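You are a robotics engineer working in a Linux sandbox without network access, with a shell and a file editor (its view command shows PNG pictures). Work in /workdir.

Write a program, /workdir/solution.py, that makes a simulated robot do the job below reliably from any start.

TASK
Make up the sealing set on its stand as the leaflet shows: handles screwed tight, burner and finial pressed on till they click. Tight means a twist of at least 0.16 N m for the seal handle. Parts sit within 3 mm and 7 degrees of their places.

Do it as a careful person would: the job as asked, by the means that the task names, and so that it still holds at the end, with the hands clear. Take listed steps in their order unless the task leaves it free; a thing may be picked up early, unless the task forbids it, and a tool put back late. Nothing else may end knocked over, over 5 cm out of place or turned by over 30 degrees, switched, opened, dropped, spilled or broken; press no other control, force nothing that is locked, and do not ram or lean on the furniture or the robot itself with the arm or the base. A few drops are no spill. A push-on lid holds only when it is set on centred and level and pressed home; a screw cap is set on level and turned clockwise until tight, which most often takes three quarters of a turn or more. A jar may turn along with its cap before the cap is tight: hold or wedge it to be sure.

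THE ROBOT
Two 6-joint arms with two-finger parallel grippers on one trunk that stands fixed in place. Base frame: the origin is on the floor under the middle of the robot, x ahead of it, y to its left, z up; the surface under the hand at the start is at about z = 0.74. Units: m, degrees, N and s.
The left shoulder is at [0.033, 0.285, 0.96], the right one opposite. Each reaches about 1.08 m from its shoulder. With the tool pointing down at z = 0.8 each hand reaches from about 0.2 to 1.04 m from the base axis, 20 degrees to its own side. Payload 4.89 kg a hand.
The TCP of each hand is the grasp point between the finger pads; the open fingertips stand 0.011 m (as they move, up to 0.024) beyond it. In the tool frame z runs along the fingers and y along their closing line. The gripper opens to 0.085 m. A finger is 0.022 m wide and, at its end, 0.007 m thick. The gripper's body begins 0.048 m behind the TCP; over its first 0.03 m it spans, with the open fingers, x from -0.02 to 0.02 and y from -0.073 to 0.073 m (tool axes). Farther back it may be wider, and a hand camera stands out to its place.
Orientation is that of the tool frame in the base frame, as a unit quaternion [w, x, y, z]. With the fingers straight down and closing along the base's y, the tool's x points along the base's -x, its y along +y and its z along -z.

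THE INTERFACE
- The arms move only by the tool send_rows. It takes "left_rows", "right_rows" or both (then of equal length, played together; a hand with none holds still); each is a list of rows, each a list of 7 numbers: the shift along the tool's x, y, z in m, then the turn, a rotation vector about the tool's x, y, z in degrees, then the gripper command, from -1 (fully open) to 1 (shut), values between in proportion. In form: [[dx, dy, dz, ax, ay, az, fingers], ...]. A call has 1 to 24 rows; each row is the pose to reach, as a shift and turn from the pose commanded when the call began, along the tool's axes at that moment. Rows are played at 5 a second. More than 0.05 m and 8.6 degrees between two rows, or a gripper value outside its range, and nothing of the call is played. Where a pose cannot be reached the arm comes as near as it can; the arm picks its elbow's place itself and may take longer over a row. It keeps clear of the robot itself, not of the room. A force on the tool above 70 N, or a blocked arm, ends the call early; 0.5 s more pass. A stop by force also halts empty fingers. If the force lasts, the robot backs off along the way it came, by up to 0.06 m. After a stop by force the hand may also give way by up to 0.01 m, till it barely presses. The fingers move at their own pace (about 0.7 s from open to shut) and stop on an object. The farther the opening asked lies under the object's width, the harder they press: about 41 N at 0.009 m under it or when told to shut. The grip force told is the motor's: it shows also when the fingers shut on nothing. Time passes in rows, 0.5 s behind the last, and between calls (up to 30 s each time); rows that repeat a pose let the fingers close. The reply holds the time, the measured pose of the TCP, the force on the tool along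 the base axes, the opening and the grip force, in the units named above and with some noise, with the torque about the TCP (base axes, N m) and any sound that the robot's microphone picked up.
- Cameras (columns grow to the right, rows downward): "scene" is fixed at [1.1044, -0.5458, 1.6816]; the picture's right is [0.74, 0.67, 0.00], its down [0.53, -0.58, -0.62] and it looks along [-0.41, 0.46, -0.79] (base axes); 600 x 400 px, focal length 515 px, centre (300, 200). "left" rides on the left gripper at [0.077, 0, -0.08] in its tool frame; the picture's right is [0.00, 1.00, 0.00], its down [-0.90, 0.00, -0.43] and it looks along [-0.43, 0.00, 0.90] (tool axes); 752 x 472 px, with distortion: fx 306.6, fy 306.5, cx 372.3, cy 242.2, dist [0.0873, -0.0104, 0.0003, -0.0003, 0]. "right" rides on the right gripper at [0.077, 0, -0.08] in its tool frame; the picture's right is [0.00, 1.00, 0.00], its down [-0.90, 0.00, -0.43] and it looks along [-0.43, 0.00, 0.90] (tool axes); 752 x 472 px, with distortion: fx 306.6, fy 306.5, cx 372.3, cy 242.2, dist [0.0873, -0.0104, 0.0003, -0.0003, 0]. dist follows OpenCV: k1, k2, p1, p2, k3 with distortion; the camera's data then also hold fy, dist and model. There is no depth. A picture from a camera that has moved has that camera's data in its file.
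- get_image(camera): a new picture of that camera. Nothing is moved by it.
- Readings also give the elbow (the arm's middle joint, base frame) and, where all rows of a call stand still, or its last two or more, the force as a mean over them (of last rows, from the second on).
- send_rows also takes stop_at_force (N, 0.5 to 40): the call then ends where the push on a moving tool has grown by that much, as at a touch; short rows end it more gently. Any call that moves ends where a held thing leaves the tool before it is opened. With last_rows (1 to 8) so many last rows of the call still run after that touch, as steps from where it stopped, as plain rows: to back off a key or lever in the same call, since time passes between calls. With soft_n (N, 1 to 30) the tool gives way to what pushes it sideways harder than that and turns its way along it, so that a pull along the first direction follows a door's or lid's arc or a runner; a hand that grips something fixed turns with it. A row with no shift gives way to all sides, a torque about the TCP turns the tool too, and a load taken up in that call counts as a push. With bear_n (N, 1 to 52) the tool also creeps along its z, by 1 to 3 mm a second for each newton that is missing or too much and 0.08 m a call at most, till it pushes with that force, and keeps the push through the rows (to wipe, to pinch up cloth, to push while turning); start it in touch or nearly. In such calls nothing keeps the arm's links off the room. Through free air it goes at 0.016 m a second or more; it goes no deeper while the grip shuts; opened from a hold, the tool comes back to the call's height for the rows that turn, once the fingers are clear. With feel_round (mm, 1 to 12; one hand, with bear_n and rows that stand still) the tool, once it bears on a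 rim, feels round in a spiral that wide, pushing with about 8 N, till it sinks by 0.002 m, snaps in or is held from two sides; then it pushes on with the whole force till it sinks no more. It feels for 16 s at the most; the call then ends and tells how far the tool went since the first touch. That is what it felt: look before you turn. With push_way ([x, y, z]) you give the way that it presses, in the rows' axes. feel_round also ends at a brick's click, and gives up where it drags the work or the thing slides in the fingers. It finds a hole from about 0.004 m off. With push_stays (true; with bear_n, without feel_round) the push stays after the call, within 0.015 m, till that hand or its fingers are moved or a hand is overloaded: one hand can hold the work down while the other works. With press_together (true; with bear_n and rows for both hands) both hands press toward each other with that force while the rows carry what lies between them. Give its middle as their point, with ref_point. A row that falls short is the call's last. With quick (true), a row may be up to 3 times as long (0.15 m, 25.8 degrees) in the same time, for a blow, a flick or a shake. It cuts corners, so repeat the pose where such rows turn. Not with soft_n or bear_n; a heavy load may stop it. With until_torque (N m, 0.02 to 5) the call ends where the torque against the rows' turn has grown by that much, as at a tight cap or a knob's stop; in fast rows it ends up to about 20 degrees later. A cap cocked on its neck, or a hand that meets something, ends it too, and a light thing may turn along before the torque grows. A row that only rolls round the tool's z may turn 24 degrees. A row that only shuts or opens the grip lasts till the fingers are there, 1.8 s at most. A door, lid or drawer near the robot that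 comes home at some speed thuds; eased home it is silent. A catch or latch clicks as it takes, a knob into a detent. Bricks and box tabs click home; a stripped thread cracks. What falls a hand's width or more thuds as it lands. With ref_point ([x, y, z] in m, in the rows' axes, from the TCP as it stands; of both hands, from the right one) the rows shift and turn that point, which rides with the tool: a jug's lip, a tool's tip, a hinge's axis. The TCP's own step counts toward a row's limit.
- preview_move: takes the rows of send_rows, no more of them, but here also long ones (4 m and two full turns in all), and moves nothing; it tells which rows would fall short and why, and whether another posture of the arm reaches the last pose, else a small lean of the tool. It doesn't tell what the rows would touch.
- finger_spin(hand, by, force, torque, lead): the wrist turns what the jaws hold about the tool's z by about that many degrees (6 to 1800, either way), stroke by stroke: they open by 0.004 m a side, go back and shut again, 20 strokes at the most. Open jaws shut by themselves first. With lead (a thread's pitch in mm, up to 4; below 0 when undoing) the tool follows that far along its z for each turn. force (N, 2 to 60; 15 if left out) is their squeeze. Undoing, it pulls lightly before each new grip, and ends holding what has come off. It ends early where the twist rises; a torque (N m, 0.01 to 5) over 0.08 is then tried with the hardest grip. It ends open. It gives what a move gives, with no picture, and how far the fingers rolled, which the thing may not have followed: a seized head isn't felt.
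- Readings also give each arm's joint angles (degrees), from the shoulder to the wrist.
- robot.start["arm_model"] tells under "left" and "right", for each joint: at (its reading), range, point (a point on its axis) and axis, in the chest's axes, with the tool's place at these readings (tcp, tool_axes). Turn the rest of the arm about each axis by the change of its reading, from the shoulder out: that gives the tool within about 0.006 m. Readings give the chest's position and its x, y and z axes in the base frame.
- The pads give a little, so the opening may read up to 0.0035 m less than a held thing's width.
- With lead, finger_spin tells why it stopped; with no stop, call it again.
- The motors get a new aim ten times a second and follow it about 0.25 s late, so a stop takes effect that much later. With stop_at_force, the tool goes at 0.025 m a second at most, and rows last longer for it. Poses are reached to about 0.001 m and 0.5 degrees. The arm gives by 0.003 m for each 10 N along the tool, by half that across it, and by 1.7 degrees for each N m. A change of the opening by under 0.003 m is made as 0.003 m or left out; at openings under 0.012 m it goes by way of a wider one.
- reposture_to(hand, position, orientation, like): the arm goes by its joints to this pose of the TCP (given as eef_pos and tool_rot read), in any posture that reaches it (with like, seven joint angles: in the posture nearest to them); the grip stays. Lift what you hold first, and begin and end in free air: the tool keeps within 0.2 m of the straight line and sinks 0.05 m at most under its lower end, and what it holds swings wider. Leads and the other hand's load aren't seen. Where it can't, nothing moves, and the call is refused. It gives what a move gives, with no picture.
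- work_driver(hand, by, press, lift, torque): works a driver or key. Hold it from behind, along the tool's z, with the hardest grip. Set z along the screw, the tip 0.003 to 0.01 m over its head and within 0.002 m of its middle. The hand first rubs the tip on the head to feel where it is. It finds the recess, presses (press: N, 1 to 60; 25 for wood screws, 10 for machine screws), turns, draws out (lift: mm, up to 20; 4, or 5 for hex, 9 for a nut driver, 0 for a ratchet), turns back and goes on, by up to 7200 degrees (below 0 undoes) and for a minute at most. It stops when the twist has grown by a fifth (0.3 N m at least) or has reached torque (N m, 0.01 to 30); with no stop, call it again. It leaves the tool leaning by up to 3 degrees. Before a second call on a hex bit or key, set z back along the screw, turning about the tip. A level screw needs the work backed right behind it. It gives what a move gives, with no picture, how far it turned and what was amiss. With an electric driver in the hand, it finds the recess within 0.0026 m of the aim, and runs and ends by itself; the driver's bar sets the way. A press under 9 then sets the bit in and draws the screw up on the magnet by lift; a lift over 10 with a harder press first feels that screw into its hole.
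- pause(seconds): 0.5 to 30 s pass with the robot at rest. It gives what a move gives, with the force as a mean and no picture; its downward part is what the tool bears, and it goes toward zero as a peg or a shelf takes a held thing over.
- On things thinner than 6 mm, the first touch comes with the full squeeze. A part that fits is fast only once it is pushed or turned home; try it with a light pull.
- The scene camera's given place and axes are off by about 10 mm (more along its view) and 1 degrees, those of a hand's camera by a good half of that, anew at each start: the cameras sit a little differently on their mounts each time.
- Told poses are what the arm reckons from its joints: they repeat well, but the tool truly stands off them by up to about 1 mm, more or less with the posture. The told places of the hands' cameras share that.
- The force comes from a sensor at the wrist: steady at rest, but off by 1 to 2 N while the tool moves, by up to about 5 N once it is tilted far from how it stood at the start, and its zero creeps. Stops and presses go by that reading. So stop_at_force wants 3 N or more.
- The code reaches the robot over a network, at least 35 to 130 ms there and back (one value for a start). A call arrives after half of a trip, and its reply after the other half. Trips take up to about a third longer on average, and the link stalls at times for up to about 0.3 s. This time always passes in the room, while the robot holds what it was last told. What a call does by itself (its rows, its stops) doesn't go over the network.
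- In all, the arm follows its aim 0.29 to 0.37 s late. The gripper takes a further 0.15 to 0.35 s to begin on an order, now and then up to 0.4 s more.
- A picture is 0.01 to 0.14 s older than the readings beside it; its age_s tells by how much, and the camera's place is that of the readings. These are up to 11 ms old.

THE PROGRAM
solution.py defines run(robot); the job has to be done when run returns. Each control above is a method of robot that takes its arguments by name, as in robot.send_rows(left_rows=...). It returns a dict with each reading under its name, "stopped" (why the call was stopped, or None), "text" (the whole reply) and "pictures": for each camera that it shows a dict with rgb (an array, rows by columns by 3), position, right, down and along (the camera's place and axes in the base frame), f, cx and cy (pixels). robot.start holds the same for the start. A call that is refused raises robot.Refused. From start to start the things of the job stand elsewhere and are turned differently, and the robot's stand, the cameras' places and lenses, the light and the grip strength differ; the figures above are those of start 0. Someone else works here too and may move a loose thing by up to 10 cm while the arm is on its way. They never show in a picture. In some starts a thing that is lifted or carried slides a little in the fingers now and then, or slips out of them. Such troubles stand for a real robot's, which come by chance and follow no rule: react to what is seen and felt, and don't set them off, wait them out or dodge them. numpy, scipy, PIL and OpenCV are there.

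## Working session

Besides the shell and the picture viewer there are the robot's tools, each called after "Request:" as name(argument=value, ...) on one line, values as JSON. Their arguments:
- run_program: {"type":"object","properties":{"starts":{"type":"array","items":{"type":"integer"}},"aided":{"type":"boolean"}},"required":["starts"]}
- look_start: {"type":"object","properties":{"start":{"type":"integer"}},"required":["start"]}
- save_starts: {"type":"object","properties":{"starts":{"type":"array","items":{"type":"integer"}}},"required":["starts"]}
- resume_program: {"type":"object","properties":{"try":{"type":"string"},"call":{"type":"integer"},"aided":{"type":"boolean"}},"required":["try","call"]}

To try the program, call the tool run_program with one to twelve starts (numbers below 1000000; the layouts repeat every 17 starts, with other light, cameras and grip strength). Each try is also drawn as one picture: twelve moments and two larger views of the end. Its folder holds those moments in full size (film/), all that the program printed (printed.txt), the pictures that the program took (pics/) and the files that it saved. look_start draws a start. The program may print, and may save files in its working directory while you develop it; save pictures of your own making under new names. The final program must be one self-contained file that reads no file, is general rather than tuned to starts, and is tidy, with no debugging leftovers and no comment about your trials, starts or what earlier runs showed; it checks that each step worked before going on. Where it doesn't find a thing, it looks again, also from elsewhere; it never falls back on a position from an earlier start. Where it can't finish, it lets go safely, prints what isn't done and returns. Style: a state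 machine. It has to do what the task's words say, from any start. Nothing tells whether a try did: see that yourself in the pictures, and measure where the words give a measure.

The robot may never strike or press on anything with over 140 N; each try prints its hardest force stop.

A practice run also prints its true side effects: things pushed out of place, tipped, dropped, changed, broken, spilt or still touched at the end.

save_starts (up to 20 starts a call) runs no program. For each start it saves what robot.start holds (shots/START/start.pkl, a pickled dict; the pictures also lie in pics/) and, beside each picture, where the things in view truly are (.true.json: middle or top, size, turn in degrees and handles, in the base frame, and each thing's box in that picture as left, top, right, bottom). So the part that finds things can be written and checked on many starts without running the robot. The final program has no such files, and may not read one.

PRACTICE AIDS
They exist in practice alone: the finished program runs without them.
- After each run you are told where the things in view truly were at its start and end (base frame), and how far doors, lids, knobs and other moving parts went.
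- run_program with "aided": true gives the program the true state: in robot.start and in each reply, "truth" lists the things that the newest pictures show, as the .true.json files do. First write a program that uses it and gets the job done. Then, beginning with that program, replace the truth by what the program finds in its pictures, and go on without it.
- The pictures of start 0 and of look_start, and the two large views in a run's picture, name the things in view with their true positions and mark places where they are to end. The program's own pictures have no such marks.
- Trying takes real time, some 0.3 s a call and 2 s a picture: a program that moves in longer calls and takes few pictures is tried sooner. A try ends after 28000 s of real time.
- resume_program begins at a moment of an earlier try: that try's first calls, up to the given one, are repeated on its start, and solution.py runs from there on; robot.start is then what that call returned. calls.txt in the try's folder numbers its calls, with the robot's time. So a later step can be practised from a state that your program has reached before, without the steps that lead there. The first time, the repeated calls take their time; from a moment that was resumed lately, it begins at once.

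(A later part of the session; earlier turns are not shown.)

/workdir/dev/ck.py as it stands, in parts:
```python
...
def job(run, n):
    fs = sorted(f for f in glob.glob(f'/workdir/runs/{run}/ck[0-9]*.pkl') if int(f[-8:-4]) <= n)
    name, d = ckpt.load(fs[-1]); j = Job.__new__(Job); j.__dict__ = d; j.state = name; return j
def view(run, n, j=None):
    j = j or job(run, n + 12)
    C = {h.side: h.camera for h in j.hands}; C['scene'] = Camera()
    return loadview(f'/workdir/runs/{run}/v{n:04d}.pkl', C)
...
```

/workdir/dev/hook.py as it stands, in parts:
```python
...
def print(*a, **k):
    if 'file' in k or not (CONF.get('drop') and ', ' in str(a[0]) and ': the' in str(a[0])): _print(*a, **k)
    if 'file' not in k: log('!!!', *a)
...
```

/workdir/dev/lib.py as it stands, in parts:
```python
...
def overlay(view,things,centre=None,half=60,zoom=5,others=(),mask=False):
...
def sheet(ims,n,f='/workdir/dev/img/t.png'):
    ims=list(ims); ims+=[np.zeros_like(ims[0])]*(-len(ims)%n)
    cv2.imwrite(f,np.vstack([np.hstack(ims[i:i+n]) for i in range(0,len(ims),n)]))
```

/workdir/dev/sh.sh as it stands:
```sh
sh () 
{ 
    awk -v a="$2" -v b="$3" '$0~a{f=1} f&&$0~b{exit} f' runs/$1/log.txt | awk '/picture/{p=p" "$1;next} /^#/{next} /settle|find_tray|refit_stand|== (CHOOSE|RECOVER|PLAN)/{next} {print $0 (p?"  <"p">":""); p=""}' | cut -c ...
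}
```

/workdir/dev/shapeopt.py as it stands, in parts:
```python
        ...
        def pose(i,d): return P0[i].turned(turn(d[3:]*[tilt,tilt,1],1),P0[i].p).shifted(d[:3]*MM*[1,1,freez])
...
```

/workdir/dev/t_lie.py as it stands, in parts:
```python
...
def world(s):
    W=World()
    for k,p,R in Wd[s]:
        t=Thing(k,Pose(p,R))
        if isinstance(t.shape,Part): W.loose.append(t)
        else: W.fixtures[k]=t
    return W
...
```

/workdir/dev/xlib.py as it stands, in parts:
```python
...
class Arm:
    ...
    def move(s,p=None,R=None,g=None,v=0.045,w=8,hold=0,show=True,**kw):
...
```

Request:
run_program(starts=[1608,1609,1610,1611,1612,1613,1614,1615])

```text
start 1608: the program ran to its end; ended at 1202 s after 598 calls; force stops 0; side effects: none; picture: runs/026_start1608/film.png
truly, at the start (base frame, m): sealing stand middle [0.695, -0.08, 0.777], turned 83.0 degrees; seal die middle [0.721, -0.411, 0.769], turned 89.0 degrees; seal ferrule middle [0.655, -0.402, 0.751], turned 83.0 degrees; seal die middle [0.728, -0.351, 0.769], turned 78.0 degrees; seal ferrule middle [0.689, -0.316, 0.751], turned -21.0 degrees; seal die middle [0.735, -0.291, 0.769], turned 86.0 degrees; seal ferrule middle [0.791, -0.237, 0.746], turned 87.0 degrees; spirit lamp middle [0.685, 0.126, 0.769], turned 172.0 degrees; lamp snuffer middle [0.714, 0.258, 0.758], turned 82.0 degrees; ribbon spool middle [0.784, 0.194, 0.753], turned 82.0 degrees; ribbon spool middle [0.796, 0.254, 0.753], turned 91.0 degrees; wax baton middle [0.644, 0.269, 0.79], turned 82.0 degrees; wax baton middle [0.632, 0.186, 0.79], turned 82.0 degrees; wax baton middle [0.626, 0.144, 0.79], turned 82.0 degrees; wax baton middle [0.638, 0.227, 0.79], turned 82.0 degrees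; seal handle middle [0.588, -0.394, 0.779], turned 83.0 degrees
truly, at the end (base frame, m): sealing stand middle [0.695, -0.08, 0.777], turned 83.0 degrees; seal die middle [0.654, -0.049, 0.778], turned 170.0 degrees; seal ferrule middle [0.646, -0.111, 0.786], turned 68.0 degrees; seal die middle [0.646, -0.11, 0.778], turned 80.0 degrees; seal ferrule middle [0.638, -0.171, 0.786], turned -16.0 degrees; seal die middle [0.638, -0.171, 0.778], turned 81.0 degrees; seal ferrule middle [0.653, -0.048, 0.786], turned 18.0 degrees; spirit lamp middle [0.664, 0.019, 0.778], turned -138.0 degrees; lamp snuffer middle [0.663, 0.019, 0.821], turned 59.0 degrees; ribbon spool middle [0.748, 0.002, 0.776], turned 30.0 degrees; ribbon spool middle [0.748, 0.002, 0.793], turned -5.0 degrees; wax baton middle [0.733, -0.185, 0.799], turned -7.0 degrees; wax baton middle [0.738, -0.144, 0.799], turned -97.0 degrees; wax baton middle [0.743, -0.103, 0.799], turned -7.0 degrees; wax baton middle [0.747, -0.06, 0.799], turned -7.0 degrees; seal handle middle [0.638, -0.171, 0.826], turned -96.0 degrees
die 3, CARRY: the part has slipped out
ferrule 2, GRASP: the fingers shut to 0 mm, not on the part
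handle 1, CHECK: the part is not in its place
handle 3, CHECK: the part is not in its place
lamp, CARRY: the part has slipped out
burner, CARRY: the part has slipped out
burner, PRESS: the part is not in its place
burner, CHECK: the part is not in its place
The sealing set is made up.
time 1201.8 calls 598

start 1609: the program ran to its end; ended at 1166 s after 541 calls; force stops 0; side effects: none; picture: runs/026_start1609/film.png
truly, at the start (base frame, m): sealing stand middle [0.741, -0.044, 0.777], turned 24.0 degrees; seal die middle [0.753, -0.356, 0.769], turned 96.0 degrees; seal ferrule middle [0.687, -0.356, 0.751], turned 90.0 degrees; seal die middle [0.753, -0.296, 0.769], turned 85.0 degrees; seal ferrule middle [0.687, -0.296, 0.751], turned 90.0 degrees; seal die middle [0.753, -0.236, 0.769], turned 93.0 degrees; seal ferrule middle [0.687, -0.236, 0.751], turned 90.0 degrees; spirit lamp middle [0.666, 0.181, 0.769], turned 90.0 degrees; lamp snuffer middle [0.666, 0.301, 0.758], turned 90.0 degrees; ribbon spool middle [0.744, 0.248, 0.753], turned 90.0 degrees; ribbon spool middle [0.747, 0.364, 0.748], turned 24.0 degrees; wax baton middle [0.595, 0.302, 0.79], turned 90.0 degrees; wax baton middle [0.595, 0.218, 0.79], turned 90.0 degrees; wax baton middle [0.595, 0.176, 0.79], turned 90.0 degrees; wax baton middle [0.595, 0.26, 0.79], turned 90.0 degrees; seal handle middle [0.619, -0.356, 0.779], turned 90.0 degrees
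truly, at the end (base frame, m): sealing stand middle [0.741, -0.044, 0.777], turned 24.0 degrees; seal die middle [0.69, -0.018, 0.778], turned 114.0 degrees; seal ferrule middle [0.69, -0.018, 0.786], turned 115.0 degrees; seal die middle [0.634, -0.043, 0.778], turned 21.0 degrees; seal ferrule middle [0.747, 0.008, 0.786], turned 135.0 degrees; seal die middle [0.747, 0.008, 0.778], turned 111.0 degrees; seal ferrule middle [0.634, -0.043, 0.786], turned 112.0 degrees; spirit lamp middle [0.81, 0.033, 0.778], turned 85.0 degrees; lamp snuffer middle [0.809, 0.033, 0.821], turned 69.0 degrees; ribbon spool middle [0.839, -0.047, 0.776], turned 69.0 degrees; ribbon spool middle [0.839, -0.047, 0.793], turned 93.0 degrees; wax baton middle [0.709, -0.113, 0.799], turned 25.0 degrees; wax baton middle [0.671, -0.131, 0.799], turned 25.0 degrees; wax baton middle [0.748, -0.096, 0.799], turned 115.0 degrees; wax baton middle [0.786, -0.079, 0.799], turned 24.0 degrees; seal handle middle [0.634, -0.043, 0.826], turned -88.0 degrees
die 1, CARRY: the part has slipped out
handle 2, CHECK: the part is not in its place
burner, CARRY: the part has slipped out
The sealing set is made up.
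time 1166.0 calls 541

start 1610: the program ran to its end; ended at 1112 s after 573 calls; force stops 0; side effects: none; picture: runs/026_start1610/film.png
truly, at the start (base frame, m): sealing stand middle [0.745, -0.02, 0.777], turned 81.0 degrees; seal die middle [0.761, -0.351, 0.769], turned 87.0 degrees; seal ferrule middle [0.696, -0.341, 0.751], turned 81.0 degrees; seal die middle [0.626, -0.29, 0.769], turned 174.0 degrees; seal ferrule middle [0.844, -0.181, 0.746], turned -9.0 degrees; seal die middle [0.76, -0.233, 0.769], turned 179.0 degrees; seal ferrule middle [0.719, -0.199, 0.751], turned 171.0 degrees; spirit lamp middle [0.744, 0.181, 0.769], turned 83.0 degrees; lamp snuffer middle [0.758, 0.3, 0.758], turned 83.0 degrees; ribbon spool middle [0.881, 0.398, 0.748], turned -129.0 degrees; ribbon spool middle [0.821, 0.17, 0.753], turned 83.0 degrees; wax baton middle [0.687, 0.309, 0.79], turned 83.0 degrees; wax baton middle [0.678, 0.225, 0.79], turned 83.0 degrees; wax baton middle [0.673, 0.184, 0.79], turned 83.0 degrees; wax baton middle [0.682, 0.267, 0.79], turned 83.0 degrees; seal handle middle [0.629, -0.331, 0.779], turned 81.0 degrees
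truly, at the end (base frame, m): sealing stand middle [0.745, -0.02, 0.777], turned 81.0 degrees; seal die middle [0.695, -0.048, 0.778], turned 169.0 degrees; seal ferrule middle [0.686, -0.11, 0.786], turned 99.0 degrees; seal die middle [0.705, 0.013, 0.778], turned 79.0 degrees; seal ferrule middle [0.696, -0.048, 0.786], turned 9.0 degrees; seal die middle [0.686, -0.11, 0.778], turned -101.0 degrees; seal ferrule middle [0.705, 0.013, 0.786], turned 117.0 degrees; spirit lamp middle [0.718, 0.08, 0.778], turned 45.0 degrees; lamp snuffer middle [0.717, 0.08, 0.821], turned 74.0 degrees; ribbon spool middle [0.801, 0.06, 0.776], turned -168.0 degrees; ribbon spool middle [0.801, 0.06, 0.793], turned 75.0 degrees; wax baton middle [0.78, -0.126, 0.799], turned -9.0 degrees; wax baton middle [0.786, -0.084, 0.799], turned -98.0 degrees; wax baton middle [0.793, -0.043, 0.799], turned -9.0 degrees; wax baton middle [0.799, -0.002, 0.799], turned -9.0 degrees; seal handle middle [0.686, -0.11, 0.826], turned -113.0 degrees
die 1, CARRY: the part has slipped out
die 2, CARRY: the part has slipped out
handle 2, GRASP: the right arm was stopped on its way
handle 3, GRASP: the right arm was stopped on its way
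burner, CARRY: the part has slipped out
The sealing set is made up.
time 1111.6 calls 573

start 1611: the program ran to its end; ended at 1032 s after 525 calls; force stops 0; side effects: none; picture: runs/026_start1611/film.png
truly, at the start (base frame, m): sealing stand middle [0.741, -0.071, 0.777], turned 93.0 degrees; seal die middle [0.819, -0.393, 0.769], turned 100.0 degrees; seal ferrule middle [0.753, -0.397, 0.751], turned 94.0 degrees; seal die middle [0.815, -0.333, 0.769], turned 89.0 degrees; seal ferrule middle [0.749, -0.337, 0.751], turned 94.0 degrees; seal die middle [0.767, -0.291, 0.769], turned 176.0 degrees; seal ferrule middle [0.725, -0.292, 0.751], turned 144.0 degrees; spirit lamp middle [0.684, 0.129, 0.769], turned 95.0 degrees; lamp snuffer middle [0.675, 0.248, 0.758], turned 95.0 degrees; ribbon spool middle [0.774, 0.352, 0.748], turned -15.0 degrees; ribbon spool middle [0.762, 0.133, 0.753], turned 95.0 degrees; wax baton middle [0.604, 0.244, 0.79], turned 95.0 degrees; wax baton middle [0.61, 0.16, 0.79], turned 95.0 degrees; wax baton middle [0.614, 0.118, 0.79], turned 95.0 degrees; wax baton middle [0.607, 0.202, 0.79], turned 95.0 degrees; seal handle middle [0.685, -0.402, 0.779], turned 94.0 degrees
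truly, at the end (base frame, m): sealing stand middle [0.741, -0.071, 0.777], turned 93.0 degrees; seal die middle [0.695, -0.047, 0.778], turned -90.0 degrees; seal ferrule middle [0.695, -0.047, 0.786], turned 128.0 degrees; seal die middle [0.701, -0.171, 0.778], turned 91.0 degrees; seal die middle [0.698, -0.109, 0.778], turned -179.0 degrees; seal ferrule middle [0.702, -0.172, 0.786], turned 145.0 degrees; spirit lamp middle [0.694, 0.021, 0.778], turned 113.0 degrees; lamp snuffer middle [0.694, 0.02, 0.821], turned 83.0 degrees; ribbon spool middle [0.779, 0.019, 0.776], turned -42.0 degrees; ribbon spool middle [0.779, 0.019, 0.793], turned 83.0 degrees; wax baton middle [0.797, -0.168, 0.799], turned 3.0 degrees; wax baton middle [0.794, -0.127, 0.799], turned 93.0 degrees; wax baton middle [0.792, -0.084, 0.799], turned -87.0 degrees; wax baton middle [0.789, -0.043, 0.799], turned -177.0 degrees; seal handle middle [0.698, -0.109, 0.826], turned -82.0 degrees; seal handle middle [0.695, -0.047, 0.826], turned -90.0 degrees
die 1, GRASP: the right arm was stopped on its way
die 3, CARRY: the part has slipped out
burner, CARRY: the part has slipped out
The sealing set is made up.
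time 1031.8 calls 525

start 1612: the program ran to its end; ended at 1087 s after 557 calls; force stops 0; side effects: none; picture: runs/026_start1612/film.png
truly, at the start (base frame, m): sealing stand middle [0.746, -0.068, 0.777], turned 90.0 degrees; seal die middle [0.813, -0.393, 0.769], turned 96.0 degrees; seal ferrule middle [0.747, -0.393, 0.751], turned 90.0 degrees; seal die middle [0.813, -0.333, 0.769], turned 85.0 degrees; seal ferrule middle [0.747, -0.333, 0.751], turned 90.0 degrees; seal die middle [0.751, -0.28, 0.769], turned -171.0 degrees; seal ferrule middle [0.634, -0.222, 0.746], turned -7.0 degrees; spirit lamp middle [0.723, 0.144, 0.769], turned 90.0 degrees; lamp snuffer middle [0.723, 0.264, 0.758], turned 90.0 degrees; ribbon spool middle [0.801, 0.211, 0.753], turned 90.0 degrees; ribbon spool middle [0.88, 0.27, 0.748], turned -39.0 degrees; wax baton middle [0.652, 0.265, 0.79], turned 90.0 degrees; wax baton middle [0.652, 0.181, 0.79], turned 90.0 degrees; wax baton middle [0.652, 0.139, 0.79], turned 90.0 degrees; wax baton middle [0.652, 0.223, 0.79], turned 90.0 degrees; seal handle middle [0.68, -0.393, 0.779], turned 90.0 degrees
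truly, at the end (base frame, m): sealing stand middle [0.825, -0.073, 0.777], turned 92.0 degrees; seal die middle [0.781, -0.111, 0.778], turned 89.0 degrees; seal ferrule middle [0.781, -0.111, 0.786], turned 129.0 degrees; seal die middle [0.779, -0.049, 0.778], turned -91.0 degrees; seal ferrule middle [0.783, -0.173, 0.786], turned 89.0 degrees; seal die middle [0.784, -0.173, 0.778], turned -91.0 degrees; seal ferrule middle [0.78, -0.049, 0.786], turned 73.0 degrees; spirit lamp middle [0.779, 0.019, 0.778], turned 152.0 degrees; lamp snuffer middle [0.778, 0.019, 0.821], turned 77.0 degrees; ribbon spool middle [0.864, 0.016, 0.776], turned 78.0 degrees; ribbon spool middle [0.864, 0.016, 0.793], turned -51.0 degrees; wax baton middle [0.877, -0.129, 0.799], turned 93.0 degrees; wax baton middle [0.879, -0.172, 0.799], turned 2.0 degrees; wax baton middle [0.876, -0.088, 0.799], turned -178.0 degrees; wax baton middle [0.874, -0.046, 0.799], turned -178.0 degrees; seal handle middle [0.779, -0.049, 0.826], turned -92.0 degrees
die 1, CARRY: the part has slipped out
die 1, CARRY: the stand has been moved
die 3, CARRY: the part has slipped out
die 3, CARRY: the right arm was stopped on its way
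die 3, APPROACH: the part is not where it was
lamp, APPROACH: a green baton nearby is not where it was
burner, CARRY: the part has slipped out
burner, PRESS: the part is not in its place
finial, GRASP: the left arm was stopped on its way
The sealing set is made up.
time 1086.6 calls 557

start 1613: the program ran to its end; ended at 1323 s after 615 calls; force stops 0; side effects: none; picture: runs/026_start1613/film.png
truly, at the start (base frame, m): sealing stand middle [0.806, -0.039, 0.777], turned 7.0 degrees; seal die middle [0.83, -0.397, 0.769], turned 99.0 degrees; seal ferrule middle [0.764, -0.401, 0.751], turned 93.0 degrees; seal die middle [0.827, -0.337, 0.769], turned 88.0 degrees; seal ferrule middle [0.812, -0.269, 0.751], turned -146.0 degrees; seal die middle [0.682, -0.226, 0.764], turned 135.0 degrees; seal ferrule middle [0.759, -0.362, 0.751], turned 45.0 degrees; spirit lamp middle [0.714, 0.135, 0.769], turned 93.0 degrees; lamp snuffer middle [0.708, 0.254, 0.758], turned 93.0 degrees; ribbon spool middle [0.789, 0.206, 0.753], turned 93.0 degrees; ribbon spool middle [0.792, 0.137, 0.753], turned 93.0 degrees; wax baton middle [0.637, 0.252, 0.79], turned 93.0 degrees; wax baton middle [0.642, 0.168, 0.79], turned 93.0 degrees; wax baton middle [0.644, 0.126, 0.79], turned 93.0 degrees; wax baton middle [0.64, 0.21, 0.79], turned 93.0 degrees; seal handle middle [0.696, -0.404, 0.779], turned 93.0 degrees
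truly, at the end (base frame, m): sealing stand middle [0.805, -0.039, 0.777], turned 7.0 degrees; seal die middle [0.825, 0.009, 0.778], turned -175.0 degrees; seal ferrule middle [0.702, -0.006, 0.786], turned 157.0 degrees; seal die middle [0.764, 0.001, 0.778], turned 95.0 degrees; seal ferrule middle [0.825, 0.009, 0.786], turned 158.0 degrees; seal die middle [0.702, -0.007, 0.778], turned -175.0 degrees; seal ferrule middle [0.763, 0.001, 0.786], turned 64.0 degrees; spirit lamp middle [0.892, 0.015, 0.778], turned 100.0 degrees; lamp snuffer middle [0.893, 0.015, 0.821], turned 115.0 degrees; ribbon spool middle [0.898, -0.069, 0.776], turned 71.0 degrees; ribbon spool middle [0.898, -0.069, 0.793], turned 100.0 degrees; wax baton middle [0.712, -0.102, 0.799], turned 7.0 degrees; wax baton middle [0.755, -0.096, 0.799], turned 7.0 degrees; wax baton middle [0.797, -0.091, 0.799], turned 97.0 degrees; wax baton middle [0.838, -0.085, 0.799], turned 98.0 degrees; seal handle middle [0.764, 0.001, 0.826], turned -71.0 degrees
die 3, CARRY: the part has slipped out
handle 1, CHECK: the part is not in its place
burner, CARRY: the part has slipped out
snuffer, APPROACH: the part is not where it was
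baton 3 (green), INSERT: the part does not go in
baton 3 (green), INSERT: the part does not go in
The sealing set is made up.
time 1323.2 calls 615

start 1614: the program ran to its end; ended at 1142 s after 536 calls; force stops 0; side effects: none; picture: runs/026_start1614/film.png
truly, at the start (base frame, m): sealing stand middle [0.709, 0.091, 0.777], turned -170.0 degrees; seal die middle [0.828, -0.224, 0.769], turned 108.0 degrees; seal ferrule middle [0.764, -0.237, 0.751], turned 102.0 degrees; seal die middle [0.694, -0.043, 0.764], turned -129.0 degrees; seal ferrule middle [0.84, -0.04, 0.746], turned -11.0 degrees; seal die middle [0.788, -0.027, 0.764], turned 128.0 degrees; seal ferrule middle [0.729, -0.101, 0.751], turned -171.0 degrees; spirit lamp middle [0.65, 0.212, 0.764], turned -81.0 degrees; lamp snuffer middle [0.609, 0.402, 0.758], turned 102.0 degrees; ribbon spool middle [0.696, 0.366, 0.753], turned 102.0 degrees; ribbon spool middle [0.649, 0.512, 0.748], turned 146.0 degrees; wax baton middle [0.539, 0.388, 0.79], turned 102.0 degrees; wax baton middle [0.556, 0.306, 0.79], turned 102.0 degrees; wax baton middle [0.565, 0.265, 0.79], turned 102.0 degrees; wax baton middle [0.548, 0.347, 0.79], turned 102.0 degrees; seal handle middle [0.697, -0.251, 0.779], turned 102.0 degrees
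truly, at the end (base frame, m): sealing stand middle [0.709, 0.091, 0.777], turned -170.0 degrees; seal die middle [0.692, 0.042, 0.778], turned 98.0 degrees; seal ferrule middle [0.813, 0.064, 0.786], turned 124.0 degrees; seal die middle [0.814, 0.064, 0.778], turned -82.0 degrees; seal ferrule middle [0.752, 0.054, 0.786], turned -44.0 degrees; seal die middle [0.753, 0.053, 0.778], turned -172.0 degrees; seal ferrule middle [0.692, 0.042, 0.786], turned -74.0 degrees; spirit lamp middle [0.625, 0.033, 0.778], turned 176.0 degrees; lamp snuffer middle [0.626, 0.032, 0.821], turned 67.0 degrees; ribbon spool middle [0.614, 0.118, 0.776], turned 92.0 degrees; ribbon spool middle [0.614, 0.118, 0.793], turned 111.0 degrees; wax baton middle [0.758, 0.151, 0.799], turned -169.0 degrees; wax baton middle [0.799, 0.158, 0.799], turned -169.0 degrees; wax baton middle [0.717, 0.143, 0.799], turned 100.0 degrees; wax baton middle [0.675, 0.135, 0.799], turned 100.0 degrees; seal handle middle [0.753, 0.053, 0.826], turned -76.0 degrees
lamp, CARRY: the right arm was stopped on its way
burner, CARRY: the part has slipped out
burner, CHECK: the part is not in its place
The sealing set is made up.
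time 1141.5 calls 536

start 1615: the program ran to its end; ended at 1071 s after 540 calls; force stops 0; side effects: none; picture: runs/026_start1615/film.png
truly, at the start (base frame, m): sealing stand middle [0.759, -0.035, 0.777], turned -167.0 degrees; seal die middle [0.786, -0.354, 0.769], turned 94.0 degrees; seal ferrule middle [0.72, -0.352, 0.751], turned 88.0 degrees; seal die middle [0.788, -0.294, 0.769], turned 83.0 degrees; seal ferrule middle [0.706, -0.282, 0.751], turned -107.0 degrees; seal die middle [0.79, -0.234, 0.769], turned 91.0 degrees; seal ferrule middle [0.744, -0.245, 0.751], turned -104.0 degrees; spirit lamp middle [0.685, 0.187, 0.769], turned 176.0 degrees; lamp snuffer middle [0.711, 0.305, 0.758], turned 85.0 degrees; ribbon spool middle [0.798, 0.304, 0.753], turned -4.0 degrees; ribbon spool middle [0.778, 0.176, 0.753], turned 85.0 degrees; wax baton middle [0.64, 0.312, 0.79], turned 85.0 degrees; wax baton middle [0.633, 0.229, 0.79], turned 85.0 degrees; wax baton middle [0.629, 0.187, 0.79], turned 85.0 degrees; wax baton middle [0.637, 0.271, 0.79], turned 85.0 degrees; seal handle middle [0.652, -0.349, 0.779], turned 88.0 degrees
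truly, at the end (base frame, m): sealing stand middle [0.759, -0.035, 0.777], turned -167.0 degrees; seal die middle [0.744, -0.085, 0.778], turned 100.0 degrees; seal ferrule middle [0.743, -0.085, 0.786], turned 98.0 degrees; seal die middle [0.804, -0.071, 0.778], turned 102.0 degrees; seal ferrule middle [0.865, -0.057, 0.786], turned -102.0 degrees; seal die middle [0.864, -0.057, 0.778], turned 100.0 degrees; seal ferrule middle [0.804, -0.071, 0.786], turned -92.0 degrees; spirit lamp middle [0.678, -0.098, 0.778], turned 158.0 degrees; lamp snuffer middle [0.677, -0.098, 0.821], turned 52.0 degrees; ribbon spool middle [0.664, -0.014, 0.776], turned -111.0 degrees; ribbon spool middle [0.664, -0.014, 0.793], turned 68.0 degrees; wax baton middle [0.845, 0.036, 0.799], turned 13.0 degrees; wax baton middle [0.804, 0.026, 0.799], turned 13.0 degrees; wax baton middle [0.763, 0.017, 0.799], turned 103.0 degrees; wax baton middle [0.723, 0.008, 0.799], turned 103.0 degrees; seal handle middle [0.804, -0.071, 0.826], turned -102.0 degrees
ferrule 1, GRASP: the fingers shut to 0 mm, not on the part
handle 2, CHECK: the part is not in its place
burner, CARRY: the part has slipped out
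burner, PRESS: the part is not in its place
finial, CHECK: the part is not in its place
The sealing set is made up.
time 1071.4 calls 540
```

```bash
cd /workdir && echo '{}' > dev/conf.json; . dev/sh.sh; W=170 sh 026_start1613 'PLAN .baton 3' 'PLAN .baton 4'; grep -h -B4 "GRASP: the .* arm was stopped" runs/026_*/log.txt | cut -c1-260
```

```text
   plan_step 0.4s: right cost 0.5 pitch 0 tip [ 0.  0. 32.] open 21.0 final True pick [643.69 126.28 745.  ] tilt 0.0 az 0 yaw 4.7 goal [795.8  -90.25 753.84] tilt 0.0 az
== APPROACH [baton 3 (green)] after call 507
== GRASP [baton 3 (green)] after call 509  < #509>
== CARRY [baton 3 (green)] after call 513
   fit_held 0.1s: d=[ 0.01 -0.08  0.39] turn=[-0.15 -0.01 -0.04] sup=(0.6173896193504333, 103)  < #515>
== INSERT [baton 3 (green)] after call 515
   lower_to 0.0s: short 14.0 slid 0.4
   is_caught 0.0s: False
   lower_to 0.0s: short 13.9 slid 0.4
   is_caught 0.0s: False
   lower_to 0.0s: short 13.5 slid 0.4
   is_caught 0.0s: False
!!! baton 3 (green), INSERT: the part does not go in
== CARRY [baton 3 (green)] after call 532
   fit_held 0.1s: d=[ 0.01  0.04 -0.13] turn=[-0.06 -0.01 -0.03] sup=(0.5789943933486938, 103)  < #534>
== INSERT [baton 3 (green)] after call 534
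   lower_to 0.0s: short 13.8 slid 0.3
   is_caught 0.0s: False
   lower_to 0.0s: short 13.8 slid 0.3
   is_caught 0.0s: False
   lower_to 0.0s: short 13.8 slid 0.3
   is_caught 0.0s: False
!!! baton 3 (green), INSERT: the part does not go in
   plan_aside 0.6s: right cost 0.0 pitch 0 tip [ 0.  0. 32.] open 21.0 final False pick [643.69 126.28 745.  ] tilt 0.0 az 0 yaw 4.7 goal [ 785.25 -318.37  745.  ] tilt 0
== CARRY [baton 3 (green)] after call 551
   fit_held 0.1s: d=[-0.   -0.04 -1.23] turn=[-0.1   0.01 -0.04] sup=(0.5836875438690186, 103)  < #553>
== SET_DOWN [baton 3 (green)] after call 553
   lower_to 0.0s: short 0.9 slid -1.0
== FIND [baton 3 (green)] after call 557
   search 0.7s missing {}  < #559 #561 #563>
       green baton [ 795.93 -318.1   745.  ] tilt 0.0 az 0 yaw 1.2
   plan_step 0.2s: right cost 0.7 pitch 0 tip [ 0.  0. 47.] open 21.0 final True pick [ 795.93 -318.1   745.  ] tilt 0.0 az 0 yaw 1.2 goal [796.04 -90.05 753.84] tilt 0.0
== APPROACH [baton 3 (green)] after call 563
== GRASP [baton 3 (green)] after call 565  < #565>
== CARRY [baton 3 (green)] after call 569
   fit_held 0.0s: d=[-0.08 -0.02 -0.58] turn=[-0.38 -0.31  0.01] sup=(0.9286333918571472, 103)  < #571>
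== INSERT [baton 3 (green)] after call 571
   lower_to 0.0s: short 13.4 slid -0.6
   is_caught 0.0s: False
   lower_to 0.0s: short 0.7 slid -0.6
== CHECK [baton 3 (green)] after call 580
   fit_seated 0.0s: green baton like 0.96 d=[ 0.05 -0.57  1.7 ] at [-16.02 -50.57  15.7 ]  < #581>
#206 t=395.5 send_r r 2 q p=[ 646.9 -212.6  856.2] F=[-0.1, -0.1, -0.2] T=[0.01, -0.01, 0.0] w=35.3/0.1
#207 t=397.8 send_r r 8 {'stop_at_force': 5} p=[ 646.9 -212.7  820.8] F=[-0.2, 0.3, 0.1] T=[-0.03, -0.03, 0.01] w=35.3/0.0
#208 t=399.0 send_r r 1 {} p=[ 647.  -212.7  820.8] F=[-0.7, 0.3, 0.0] T=[-0.06, -0.08, 0.02] w=26.9/40.8
#209 t=400.2 send_r r 5 q p=[ 646.7 -212.7  840. ] F=[-0.6, 0.3, -0.1] T=[-0.03, -0.07, 0.0] w=0.0/30.4 stopped in row 5 (right hand): the held thing left the tool; the commanded pose is now the measured one
!!! handle 2, GRASP: the right arm was stopped on its way
--
#262 t=527.9 send_r r 2 q p=[ 767.4 -286.1  832.2] F=[0.9, 2.0, -2.4] T=[-0.21, 0.37, 0.15] w=38.1/0.2
#263 t=531.8 send_r r 16 {'stop_at_force': 5} p=[ 717.6 -287.   774.5] F=[0.9, 2.5, -1.7] T=[-0.27, 0.31, 0.21] w=38.1/0.1
#264 t=533.0 send_r r 1 {} p=[ 717.6 -287.   774.6] F=[0.9, 2.2, -1.6] T=[-0.26, 0.3, 0.19] w=27.3/40.1
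#265 t=534.6 send_r r 5 q p=[ 717.7 -286.9  794.4] F=[1.0, 1.9, -2.3] T=[-0.2, 0.38, 0.14] w=0.0/33.2 stopped in row 5 (right hand): the held thing left the tool; the commanded pose is now the measured one
!!! handle 3, GRASP: the right arm was stopped on its way
--
#45 t=74.5 send_r r 2 q p=[ 767.3 -290.1  838.8] F=[-0.2, 0.0, -0.1] T=[0.02, -0.02, 0.01] w=35.1/0.1
#46 t=76.6 send_r r 7 {'stop_at_force': 5} p=[ 767.4 -290.3  806.2] F=[-0.6, -0.2, 0.1] T=[0.01, -0.07, 0.03] w=35.1/0.0
#47 t=78.1 send_r r 1 {} p=[ 767.4 -290.3  806.2] F=[-0.4, -0.4, 0.1] T=[0.04, -0.05, 0.03] w=7.5/39.8
#48 t=79.5 send_r r 5 q p=[ 767.  -290.3  826.2] F=[-0.3, -0.2, -0.6] T=[0.06, -0.05, 0.0] w=0.0/31.0 stopped in row 5 (right hand): the held thing left the tool; the commanded pose is now the measured one
!!! die 1, GRASP: the right arm was stopped on its way
--
#448 t=887.7 send_r l 2 q p=[837.1 349.6 839.3] F=[0.5, 0.4, 0.2] T=[-0.03, 0.09, 0.02] w=26.4/0.1
#449 t=891.0 send_r l 13 {'stop_at_force': 5} p=[836.9 349.6 774.4] F=[0.4, -0.1, 0.0] T=[0.03, 0.05, 0.01] w=26.4/0.0
#450 t=892.4 send_r l 1 {} p=[836.8 349.6 774.6] F=[0.7, 0.0, 0.1] T=[-0.01, 0.14, 0.01] w=17.1/48.1
#451 t=893.8 send_r l 5 q p=[836.8 349.3 794.6] F=[0.7, 0.2, -0.4] T=[-0.01, 0.11, -0.01] w=0.0/39.1 stopped in row 5 (left hand): the held thing left the tool; the commanded pose is now the measured one
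!!! finial, GRASP: the left arm was stopped on its way
```

```bash
cd /workdir && awk '/#507 /{f=1} /#553 /{exit} f' runs/026_start1613/log.txt | cut -c1-330 | sed 's/the commanded pose is now.*//' | grep -v "send_r r 4 {} "; cat dev/vs.py | head -30; cat dev/ck.py
```

```text
#507 picture right
   fit_seated 0.0s: red baton like 0.93 d=[-0.1   0.34  1.45] at [-58.05 -49.65  15.45]
== CHOOSE [baton 2 (red)] after call 507
== PLAN [baton 3 (green)] after call 507
   plan_step 0.4s: right cost 0.5 pitch 0 tip [ 0.  0. 32.] open 21.0 final True pick [643.69 126.28 745.  ] tilt 0.0 az 0 yaw 4.7 goal [795.8  -90.25 753.84] tilt 0.0 az 0 yaw 7.6
== APPROACH [baton 3 (green)] after call 507
#508 t=1064.0 send_r r 11 q p=[643.6 125.8 880. ] F=[1.1, 0.1, -0.8] T=[-0.05, 0.2, 0.02] w=20.8/0.0
#509 picture right
   settle 0.0s: green baton like 0.56 d=[-0.42  0.19  0.  ] tilt 0
   settle 0.0s: green baton like 0.56 d=[-0.42  0.19  0.  ] tilt 180
   settle 0.0s: green baton like 0.0 d=[-0.51 -0.07  0.  ] tilt 0
   settle 0.0s: green baton like 0.0 d=[-0.59 -2.79  0.  ] tilt 0
   settle 0.0s: green baton like 0.0 d=[-1.01 -2.73  0.  ] tilt 0
   settle 0.0s: green baton like 0.0 d=[-1.67 -2.7   0.  ] tilt 0
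   settle 0.0s: green baton like 0.0 d=[-0.37 -2.6   0.  ] tilt 0
   settle 0.0s: green baton like 0.0 d=[-0.1  -2.36  0.  ] tilt 0
   settle 0.0s: green baton like 0.23 d=[0.   2.72 0.  ] tilt 0
   settle 0.0s: green baton like 0.15 d=[0.15 2.59 0.  ] tilt 0
   settle 0.0s: green baton like 0.45 d=[2.74 4.87 0.  ] tilt 0
   settle 0.0s: green baton like 0.15 d=[0.46 0.41 0.  ] tilt 0
   settle 0.0s: green baton like 0.09 d=[-1.84 -0.75  0.  ] tilt 0
   settle 0.0s: green baton like 0.08 d=[-0.33 -0.54  0.  ] tilt 0
   settle 0.0s: green baton like 0.1 d=[ 2.15 -0.96  0.  ] tilt 0
   settle 0.0s: green baton like 0.58 d=[-0.03  2.15  0.  ] tilt 0
   settle 0.0s: green baton like 0.26 d=[-0.76  2.44  0.  ] tilt 0
   settle 0.0s: green baton like 0.57 d=[2.54 3.17 0.  ] tilt 0
   settle 0.0s: green baton like 0.57 d=[-0.42  3.18  0.  ] tilt 0
   settle 0.0s: green baton like 0.57 d=[-3.38  3.17  0.  ] tilt 0
   settle 0.0s: green baton like 0.56 d=[-6.35  3.19  0.  ] tilt 0
   settle 0.0s: green baton like 0.52 d=[2.24 3.19 0.  ] tilt 0
   settle 0.0s: green baton like 0.67 d=[ 0.88 -1.1   0.  ] tilt 0
   settle 0.0s: green baton like 0.66 d=[-2.05 -1.08  0.  ] tilt 0
   settle 0.0s: green baton like 0.29 d=[ 3.33 -0.06  0.  ] tilt 0
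   settle 0.0s: green baton like 0.56 d=[2.54 0.19 0.  ] tilt 0
   settle 0.0s: green baton like 0.56 d=[-0.42  0.19  0.  ] tilt 0
   settle 0.0s: green baton like 0.56 d=[-3.38  0.19  0.  ] tilt 0
   settle 0.0s: green baton like 0.56 d=[-6.35  0.19  0.  ] tilt 0
   settle 0.0s: green baton like 0.52 d=[2.24 0.24 0.  ] tilt 0
   settle 0.0s: green baton like 0.52 d=[-0.73  0.24  0.  ] tilt 0
   settle 0.0s: green baton like 0.68 d=[-2.1  -4.09  0.  ] tilt 0
   settle 0.0s: green baton like 0.28 d=[ 3.37 -3.01  0.  ] tilt 0
   settle 0.0s: green baton like 0.56 d=[ 2.54 -2.8   0.  ] tilt 0
   settle 0.0s: green baton like 0.56 d=[-0.42 -2.8   0.  ] tilt 0
   settle 0.0s: green baton like 0.56 d=[-3.38 -2.8   0.  ] tilt 0
   settle 0.0s: green baton like 0.56 d=[-6.35 -2.79  0.  ] tilt 0
   settle 0.0s: green baton like 0.56 d=[-9.32 -2.76  0.  ] tilt 0
   settle 0.0s: green baton like 0.1 d=[-0.63  2.79  0.  ] tilt 0
   settle 0.0s: green baton like 0.02 d=[2.1  2.27 0.  ] tilt 0
   settle 0.0s: green baton like 0.24 d=[ 2.69 -1.17  0.  ] tilt 0
   settle 0.0s: green baton like 0.22 d=[ 0.01 -1.22  0.  ] tilt 0
   settle 0.0s: green baton like 0.21 d=[-2.92 -1.45  0.  ] tilt 0
   settle 0.0s: green baton like 0.5 d=[ 5.04 -3.66  0.  ] tilt 0
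   settle 0.0s: green baton like 0.5 d=[ 2.08 -3.67  0.  ] tilt 0
   settle 0.0s: green baton like 0.0 d=[-0.38  2.14  0.  ] tilt 0
   settle 0.0s: green baton like 0.0 d=[-0.44  2.54  0.  ] tilt 0
   settle 0.0s: green baton like 0.0 d=[-0.3   2.85  0.  ] tilt 0
   settle 0.0s: green baton like 0.0 d=[-0.46  3.05  0.  ] tilt 0
   settle 0.0s: green baton like 0.0 d=[-0.62  4.21  0.  ] tilt 0
   settle 0.0s: green baton like 0.0 d=[ 0.27 -0.11  0.  ] tilt 0
   settle 0.0s: green baton like 0.67 d=[-0.01  0.    0.  ] tilt 0
   settle 0.0s: blue baton like 0.95 d=[0.58 0.47 0.  ] tilt 0
== GRASP [baton 3 (green)] after call 509
#510 t=1065.8 send_r r 3 q p=[632.9 125.6 879.6] F=[1.5, 0.4, -1.3] T=[-0.08, 0.25, 0.06] w=20.8/0.0
#511 t=1069.7 send_r r 16 {'stop_at_force': 5} p=[632.5 125.  801.5] F=[1.0, 0.0, -0.7] T=[-0.04, 0.18, 0.01] w=20.8/0.0
#512 t=1070.9 send_r r 1 {} p=[632.5 125.  801.5] F=[1.4, -0.1, -0.8] T=[-0.01, 0.21, 0.0] w=12.1/43.7
#513 t=1072.6 send_r r 5 q p=[632.4 125.1 821.1] F=[1.6, 0.4, -1.4] T=[-0.09, 0.27, 0.03] w=12.1/43.6
== CARRY [baton 3 (green)] after call 513
#514 t=1076.9 send_r r 18 q p=[795.5 -90.6 869.3] F=[1.4, 0.1, -1.0] T=[-0.05, 0.25, 0.02] w=12.1/44.1
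#515 picture right
   fit_held 0.1s: d=[ 0.01 -0.08  0.39] turn=[-0.15 -0.01 -0.04] sup=(0.6173896193504333, 103)
   refit_stand 0.0s: True [805.19 -38.38 739.83] tilt 0.0 az 0 yaw 7.6
== INSERT [baton 3 (green)] after call 515
#516 t=1078.1 send_r r 2 q p=[796.1 -89.5 870.2] F=[1.5, -0.4, -1.3] T=[0.0, 0.24, 0.02] w=12.1/44.0
#517 t=1082.2 send_r r 21 {'stop_at_force': 4} p=[795.7 -89.7 824.7] F=[1.5, 0.6, -0.2] T=[-0.12, 0.22, 0.04] w=12.1/43.9 stopped in row 18 (right hand): the force on the tool changed by as much as was asked; the commanded pose now lies on the row's line, as far along as the tool got
   lower_to 0.0s: short 14.0 slid 0.4
   is_caught 0.0s: False
#521 t=1103.8 send_r r 4 {'bear_n': 10, 'feel_round': 3, 'push_way': [0.0003667557135032813, 0.002574544623614526, 0.9999966185993968]} p=[798.8 -89.4 824.6] F=[0.5, 2.3, 6.8] T=[0.02, 0.2, 0.04] w=12.1/44.2 the right tool went since the first touch: [0.0026, 0.0004, 0.0]
#522 t=1104.8 send_r r 6 {'stop_at_force': 4} p=[798.7 -89.4 824.6] F=[1.6, 0.4, -0.5] T=[-0.09, 0.29, 0.02] w=12.1/43.8 stopped in row 2 (right hand): the force on the tool changed by as much as was asked; the commanded pose now lies on the row's line, as far along as the tool got
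   lower_to 0.0s: short 13.9 slid 0.4
   is_caught 0.0s: False
#526 t=1126.5 send_r r 4 {'bear_n': 10, 'feel_round': 4, 'push_way': [0.00637124819271326, -0.00560333880602089, 0.9999640042474987]} p=[798.5 -90.7 824.2] F=[1.3, -2.5, 8.1] T=[-0.17, 0.09, 0.01] w=12.1/44.4 the right tool went since the first touch: [-0.0002, 0.0002, 0.0]
#527 t=1127.6 send_r r 6 {'stop_at_force': 4} p=[798.2 -90.6 824.2] F=[1.6, 0.5, -0.3] T=[-0.11, 0.23, 0.02] w=12.1/44.3 stopped in row 3 (right hand): the force on the tool changed by as much as was asked; the commanded pose now lies on the row's line, as far along as the tool got
   lower_to 0.0s: short 13.5 slid 0.4
   is_caught 0.0s: False
!!! baton 3 (green), INSERT: the part does not go in
== RECOVER [baton 3 (green)] after call 530
#531 t=1133.0 send_r r 2 {} p=[797.9 -89.3 825.1] F=[1.5, 0.3, -1.5] T=[-0.09, 0.25, 0.03] w=12.1/43.7
#532 t=1134.7 send_r r 5 q p=[798.3 -89.3 845.4] F=[1.0, 0.3, -1.3] T=[-0.1, 0.14, -0.01] w=12.1/44.2
== CARRY [baton 3 (green)] after call 532
#533 t=1136.8 send_r r 7 q p=[795.8 -90.5 869.6] F=[1.3, 0.5, -0.3] T=[-0.11, 0.24, 0.03] w=12.1/43.2
#534 picture right
   fit_held 0.1s: d=[ 0.01  0.04 -0.13] turn=[-0.06 -0.01 -0.03] sup=(0.5789943933486938, 103)
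   refit_stand 0.0s: True [805.25 -38.37 739.84] tilt 0.0 az 0 yaw 7.6
== INSERT [baton 3 (green)] after call 534
#535 t=1138.0 send_r r 2 q p=[795.8 -90.4 869.5] F=[1.8, 0.2, -0.7] T=[-0.06, 0.29, 0.03] w=12.1/43.4
#536 t=1142.1 send_r r 21 {'stop_at_force': 4} p=[795.5 -89.7 824.4] F=[0.9, 0.2, 0.8] T=[-0.03, 0.2, 0.03] w=12.1/43.7 stopped in row 18 (right hand): the force on the tool changed by as much as was asked; the commanded pose now lies on the row's line, as far along as the tool got
   lower_to 0.0s: short 13.8 slid 0.3
   is_caught 0.0s: False
#540 t=1163.8 send_r r 4 {'bear_n': 10, 'feel_round': 3, 'push_way': [-0.0009307875126833064, 0.00496581460390451, 0.9999872370785176]} p=[797.  -93.3 824.4] F=[2.8, 0.7, 5.0] T=[-0.06, 0.12, 0.02] w=12.1/43.8 the right tool went since the first touch: [0.0007, -0.0031, -0.0001]
#541 t=1164.9 send_r r 6 {'stop_at_force': 4} p=[796.8 -93.2 824.4] F=[1.5, 0.3, -1.1] T=[-0.08, 0.23, 0.02] w=12.1/43.9 stopped in row 2 (right hand): the force on the tool changed by as much as was asked; the commanded pose now lies on the row's line, as far along as the tool got
   lower_to 0.0s: short 13.8 slid 0.3
   is_caught 0.0s: False
#545 t=1186.5 send_r r 4 {'bear_n': 10, 'feel_round': 4, 'push_way': [0.005856600272534865, 0.002385429882258141, 0.9999800047788582]} p=[795.8 -93.1 824.4] F=[-0.5, -0.3, 6.5] T=[-0.15, 0.22, 0.02] w=12.1/44.1 the right tool went since the first touch: [0.0002, 0.0004, 0.0]
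#546 t=1187.5 send_r r 6 {'stop_at_force': 4} p=[795.9 -93.1 824.4] F=[1.0, 0.4, 0.2] T=[-0.12, 0.23, 0.01] w=12.1/44.3 stopped in row 2 (right hand): the force on the tool changed by as much as was asked; the commanded pose now lies on the row's line, as far along as the tool got
   lower_to 0.0s: short 13.8 slid 0.3
   is_caught 0.0s: False
!!! baton 3 (green), INSERT: the part does not go in
== RECOVER [baton 3 (green)] after call 549
#550 t=1193.0 send_r r 2 {} p=[795.9 -93.5 824.8] F=[1.5, 0.3, -1.2] T=[-0.09, 0.24, 0.03] w=12.1/43.7
#551 t=1194.6 send_r r 5 q p=[796.  -92.3 845.2] F=[1.5, 0.3, -1.4] T=[-0.1, 0.22, 0.02] w=12.1/44.3
   plan_aside 0.6s: right cost 0.0 pitch 0 tip [ 0.  0. 32.] open 21.0 final False pick [643.69 126.28 745.  ] tilt 0.0 az 0 yaw 4.7 goal [ 785.25 -318.37  745.  ] tilt 0.0 az 0 yaw 0.0
== CARRY [baton 3 (green)] after call 551
#552 t=1198.7 send_r r 14 q p=[ 784.9 -318.9  847. ] F=[1.5, 0.5, -1.0] T=[-0.1, 0.24, -0.02] w=12.1/43.8
"""vs.py run ids... [-c x0,y0,x1,y1] [-z zoom] [-n cols]: sheet of recorded views"""
import sys,pickle,cv2,numpy as np,glob
a=sys.argv[1:]; opt={'-c':'0,0,752,472','-z':'1','-n':'0'}
for k in list(opt):
    if k in a: i=a.index(k); opt[k]=a[i+1]; del a[i:i+2]
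x0,y0,x1,y1=map(int,opt['-c'].split(',')); z=float(opt['-z']); ims=[]
for n in a[1:]:
    d=pickle.load(open(f'/workdir/runs/{a[0]}/v{int(n):04d}.pkl','rb')); im=list(d['pictures'].values())[0]['rgb'][:,:,::-1]
    c=np.zeros((472,752,3),np.uint8); c[:im.shape[0],:im.shape[1]]=im
    im=cv2.resize(c[y0:y1,x0:x1],None,fx=z,fy=z,interpolation=cv2.INTER_CUBIC); cv2.putText(im,n,(3,16),0,.6,(255,0,255),2); ims.append(im)
n=int(opt['-n']) or max(1,min(len(ims),1900//ims[0].shape[1])); ims+=[ims[0]*0]*(-len(ims)%n)
cv2.imwrite('/workdir/dev/img/t.png',np.vstack([np.hstack(ims[i:i+n]) for i in range(0,len(ims),n)]))
"""loads a checkpoint and views of a run with the current src"""
import sys; sys.path.insert(0,'/workdir/dev')
import lib, ckpt
from lib import *
ckpt.NS = lib.__dict__
class J: pass
def job(run, n):
    fs = sorted(f for f in glob.glob(f'/workdir/runs/{run}/ck[0-9]*.pkl') if int(f[-8:-4]) <= n)
    name, d = ckpt.load(fs[-1]); j = Job.__new__(Job); j.__dict__ = d; j.state = name; return j
def view(run, n, j=None):
    j = j or job(run, n + 12)
    C = {h.side: h.camera for h in j.hands}; C['scene'] = Camera()
    return loadview(f'/workdir/runs/{run}/v{n:04d}.pkl', C)
def label(im, s): cv2.putText(im, str(s), (4, 18), 0, .6, (255, 0, 255), 2); return im
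```

```bash
cd /workdir/dev && grep -n "def " lib.py && cat > /tmp/t.py <<'EOF'
from ck import *
run='026_start1613'
j=job(run,507); j2=job(run,509); v=view(run,509,j2)
p=[t for t in j.world.loose if t.kind=='green baton'][0]; p2=j2.move.part
print(p.pose.p*1000,p2.pose.p*1000)
a=overlay(v,[p]); b=overlay(v,[p2]); 
j3=job(run,515); v3=view(run,515,j3); c=overlay(v3,[j3.move.part]); 
raw=overlay(v,[]); raw3=overlay(v3,[])
print(a.shape)
s=a.shape[1]/752
def crop(im): return cv2.resize(im[int(120*s):int(420*s),int(290*s):int(460*s)],(340,600),interpolation=cv2.INTER_CUBIC)
cv2.imwrite('img/t.png',np.hstack([crop(i) for i in (raw,a,b,raw3,c)]))
EOF
PYTHONPATH=. python /tmp/t.py
```

```text
8:def cameras(c=None):
12:def loadview(f,C):
22:def truth(s):
27:def overlay(view,things,centre=None,half=60,zoom=5,others=(),mask=False):
39:def sheet(ims,n,f='/workdir/dev/img/t.png'):Traceback (most recent call last):
  File "/tmp/t.py", line 1, in <module>
    from ck import *
  File "/workdir/dev/ck.py", line 3, in <module>
    import lib, ckpt
  File "/workdir/dev/lib.py", line 4, in <module>
    exec(compile(''.join(open(f).read() for f in sorted(glob.glob('/workdir/src/*.py'))),'/workdir/dev/_all.py','exec'))
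    ~~~~^^^^^^^^^^^^^^^^^^^^^^^^^^^^^^^^^^^^^^^^^^^^^^^^^^^^^^^^^^^^^^^^^^^^^^^^^^^^^^^^^^^^^^^^^^^^^^^^^^^^^^^^^^^^^^^^
  File "/workdir/dev/_all.py", line 12, in <module>
    import cv2
ModuleNotFoundError: No module named 'cv2'
```

View /workdir/dev/img/t.png

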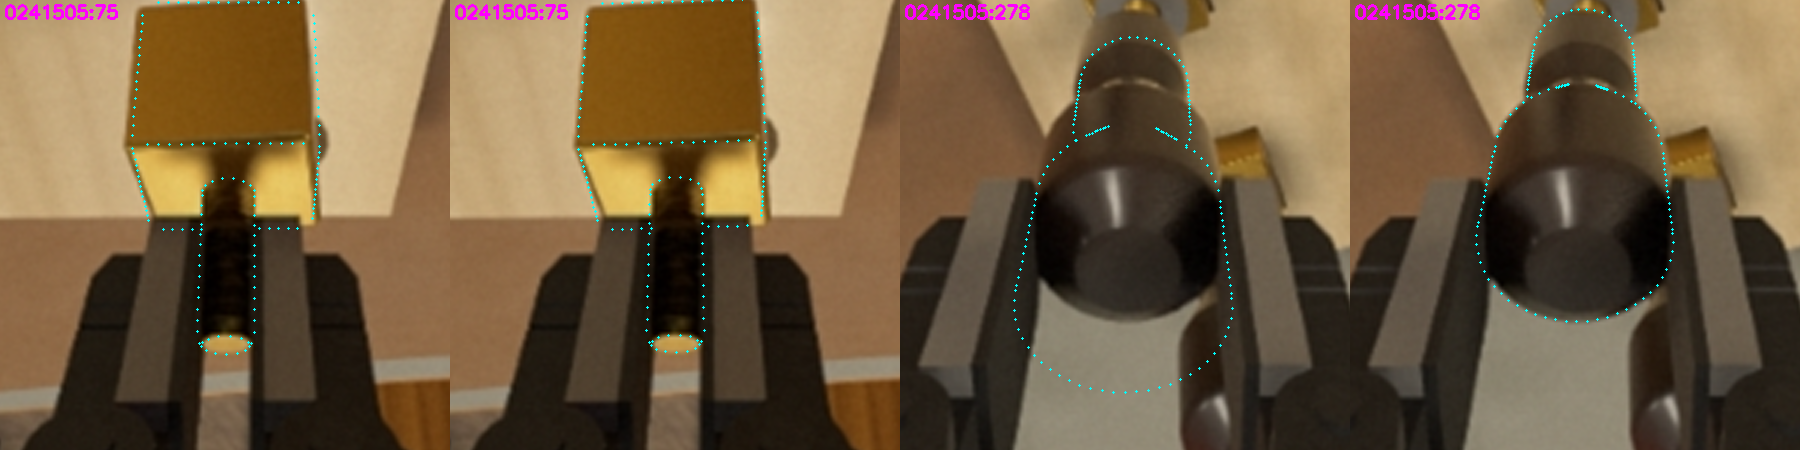

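```bash
cd /workdir/dev && sed -n 27,45p lib.py && cat > t_tmp.py <<'EOF'
from ck import *
run='026_start1613'
j=job(run,507); j2=job(run,509); v=view(run,509,j2)
p=[t for t in j.world.loose if t.kind=='green baton'][0]; p2=j2.move.part
print(p.pose.p*1000,p2.pose.p*1000)
j3=job(run,515); v3=view(run,515,j3); q=j3.move.part
sheet([overlay(v,[],p.middle,100,2.2),overlay(v,[p],p.middle,100,2.2),overlay(v,[p2],p.middle,100,2.2),overlay(v3,[q],q.middle,200,1.1)],4)
EOF
python t_tmp.py
```

```text
def overlay(view,things,centre=None,half=60,zoom=5,others=(),mask=False):
    im=view.rgb[:,:,::-1].astype(np.uint8).copy()
    if mask:
        im[cv2.morphologyEx(view.free,cv2.MORPH_GRADIENT,np.ones((2,2),np.uint8))>0]=(255,0,255)
    if centre is None: o=np.zeros(2); sz=np.array(im.shape[1::-1])
    else: o=np.round(view.project(centre))-half; sz=np.array([2*half]*2)
    M=np.array([[zoom,0,(-o[0]+.5)*zoom-.5],[0,zoom,(-o[1]+.5)*zoom-.5]],float)
    im=cv2.warpAffine(im,M,tuple(int(a) for a in sz*zoom),flags=cv2.INTER_CUBIC)
    for t in things:
        P,_,_=t.edges(view.pose.p); P=P[view.visible(t,P,others)]
        for u in view.project(P)@M[:,:2].T+M[:,2]: cv2.circle(im,tuple(int(a) for a in np.round(u)),1 if zoom>1.7 else 0,(255,255,0) if 'green' not in t.kind else (255,0,255),-1)
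    return im
def sheet(ims,n,f='/workdir/dev/img/t.png'):
    ims=list(ims); ims+=[np.zeros_like(ims[0])]*(-len(ims)%n)
    cv2.imwrite(f,np.vstack([np.hstack(ims[i:i+n]) for i in range(0,len(ims),n)]))
[643.69 126.28 745.  ] [632.58 125.2  745.  ]
```

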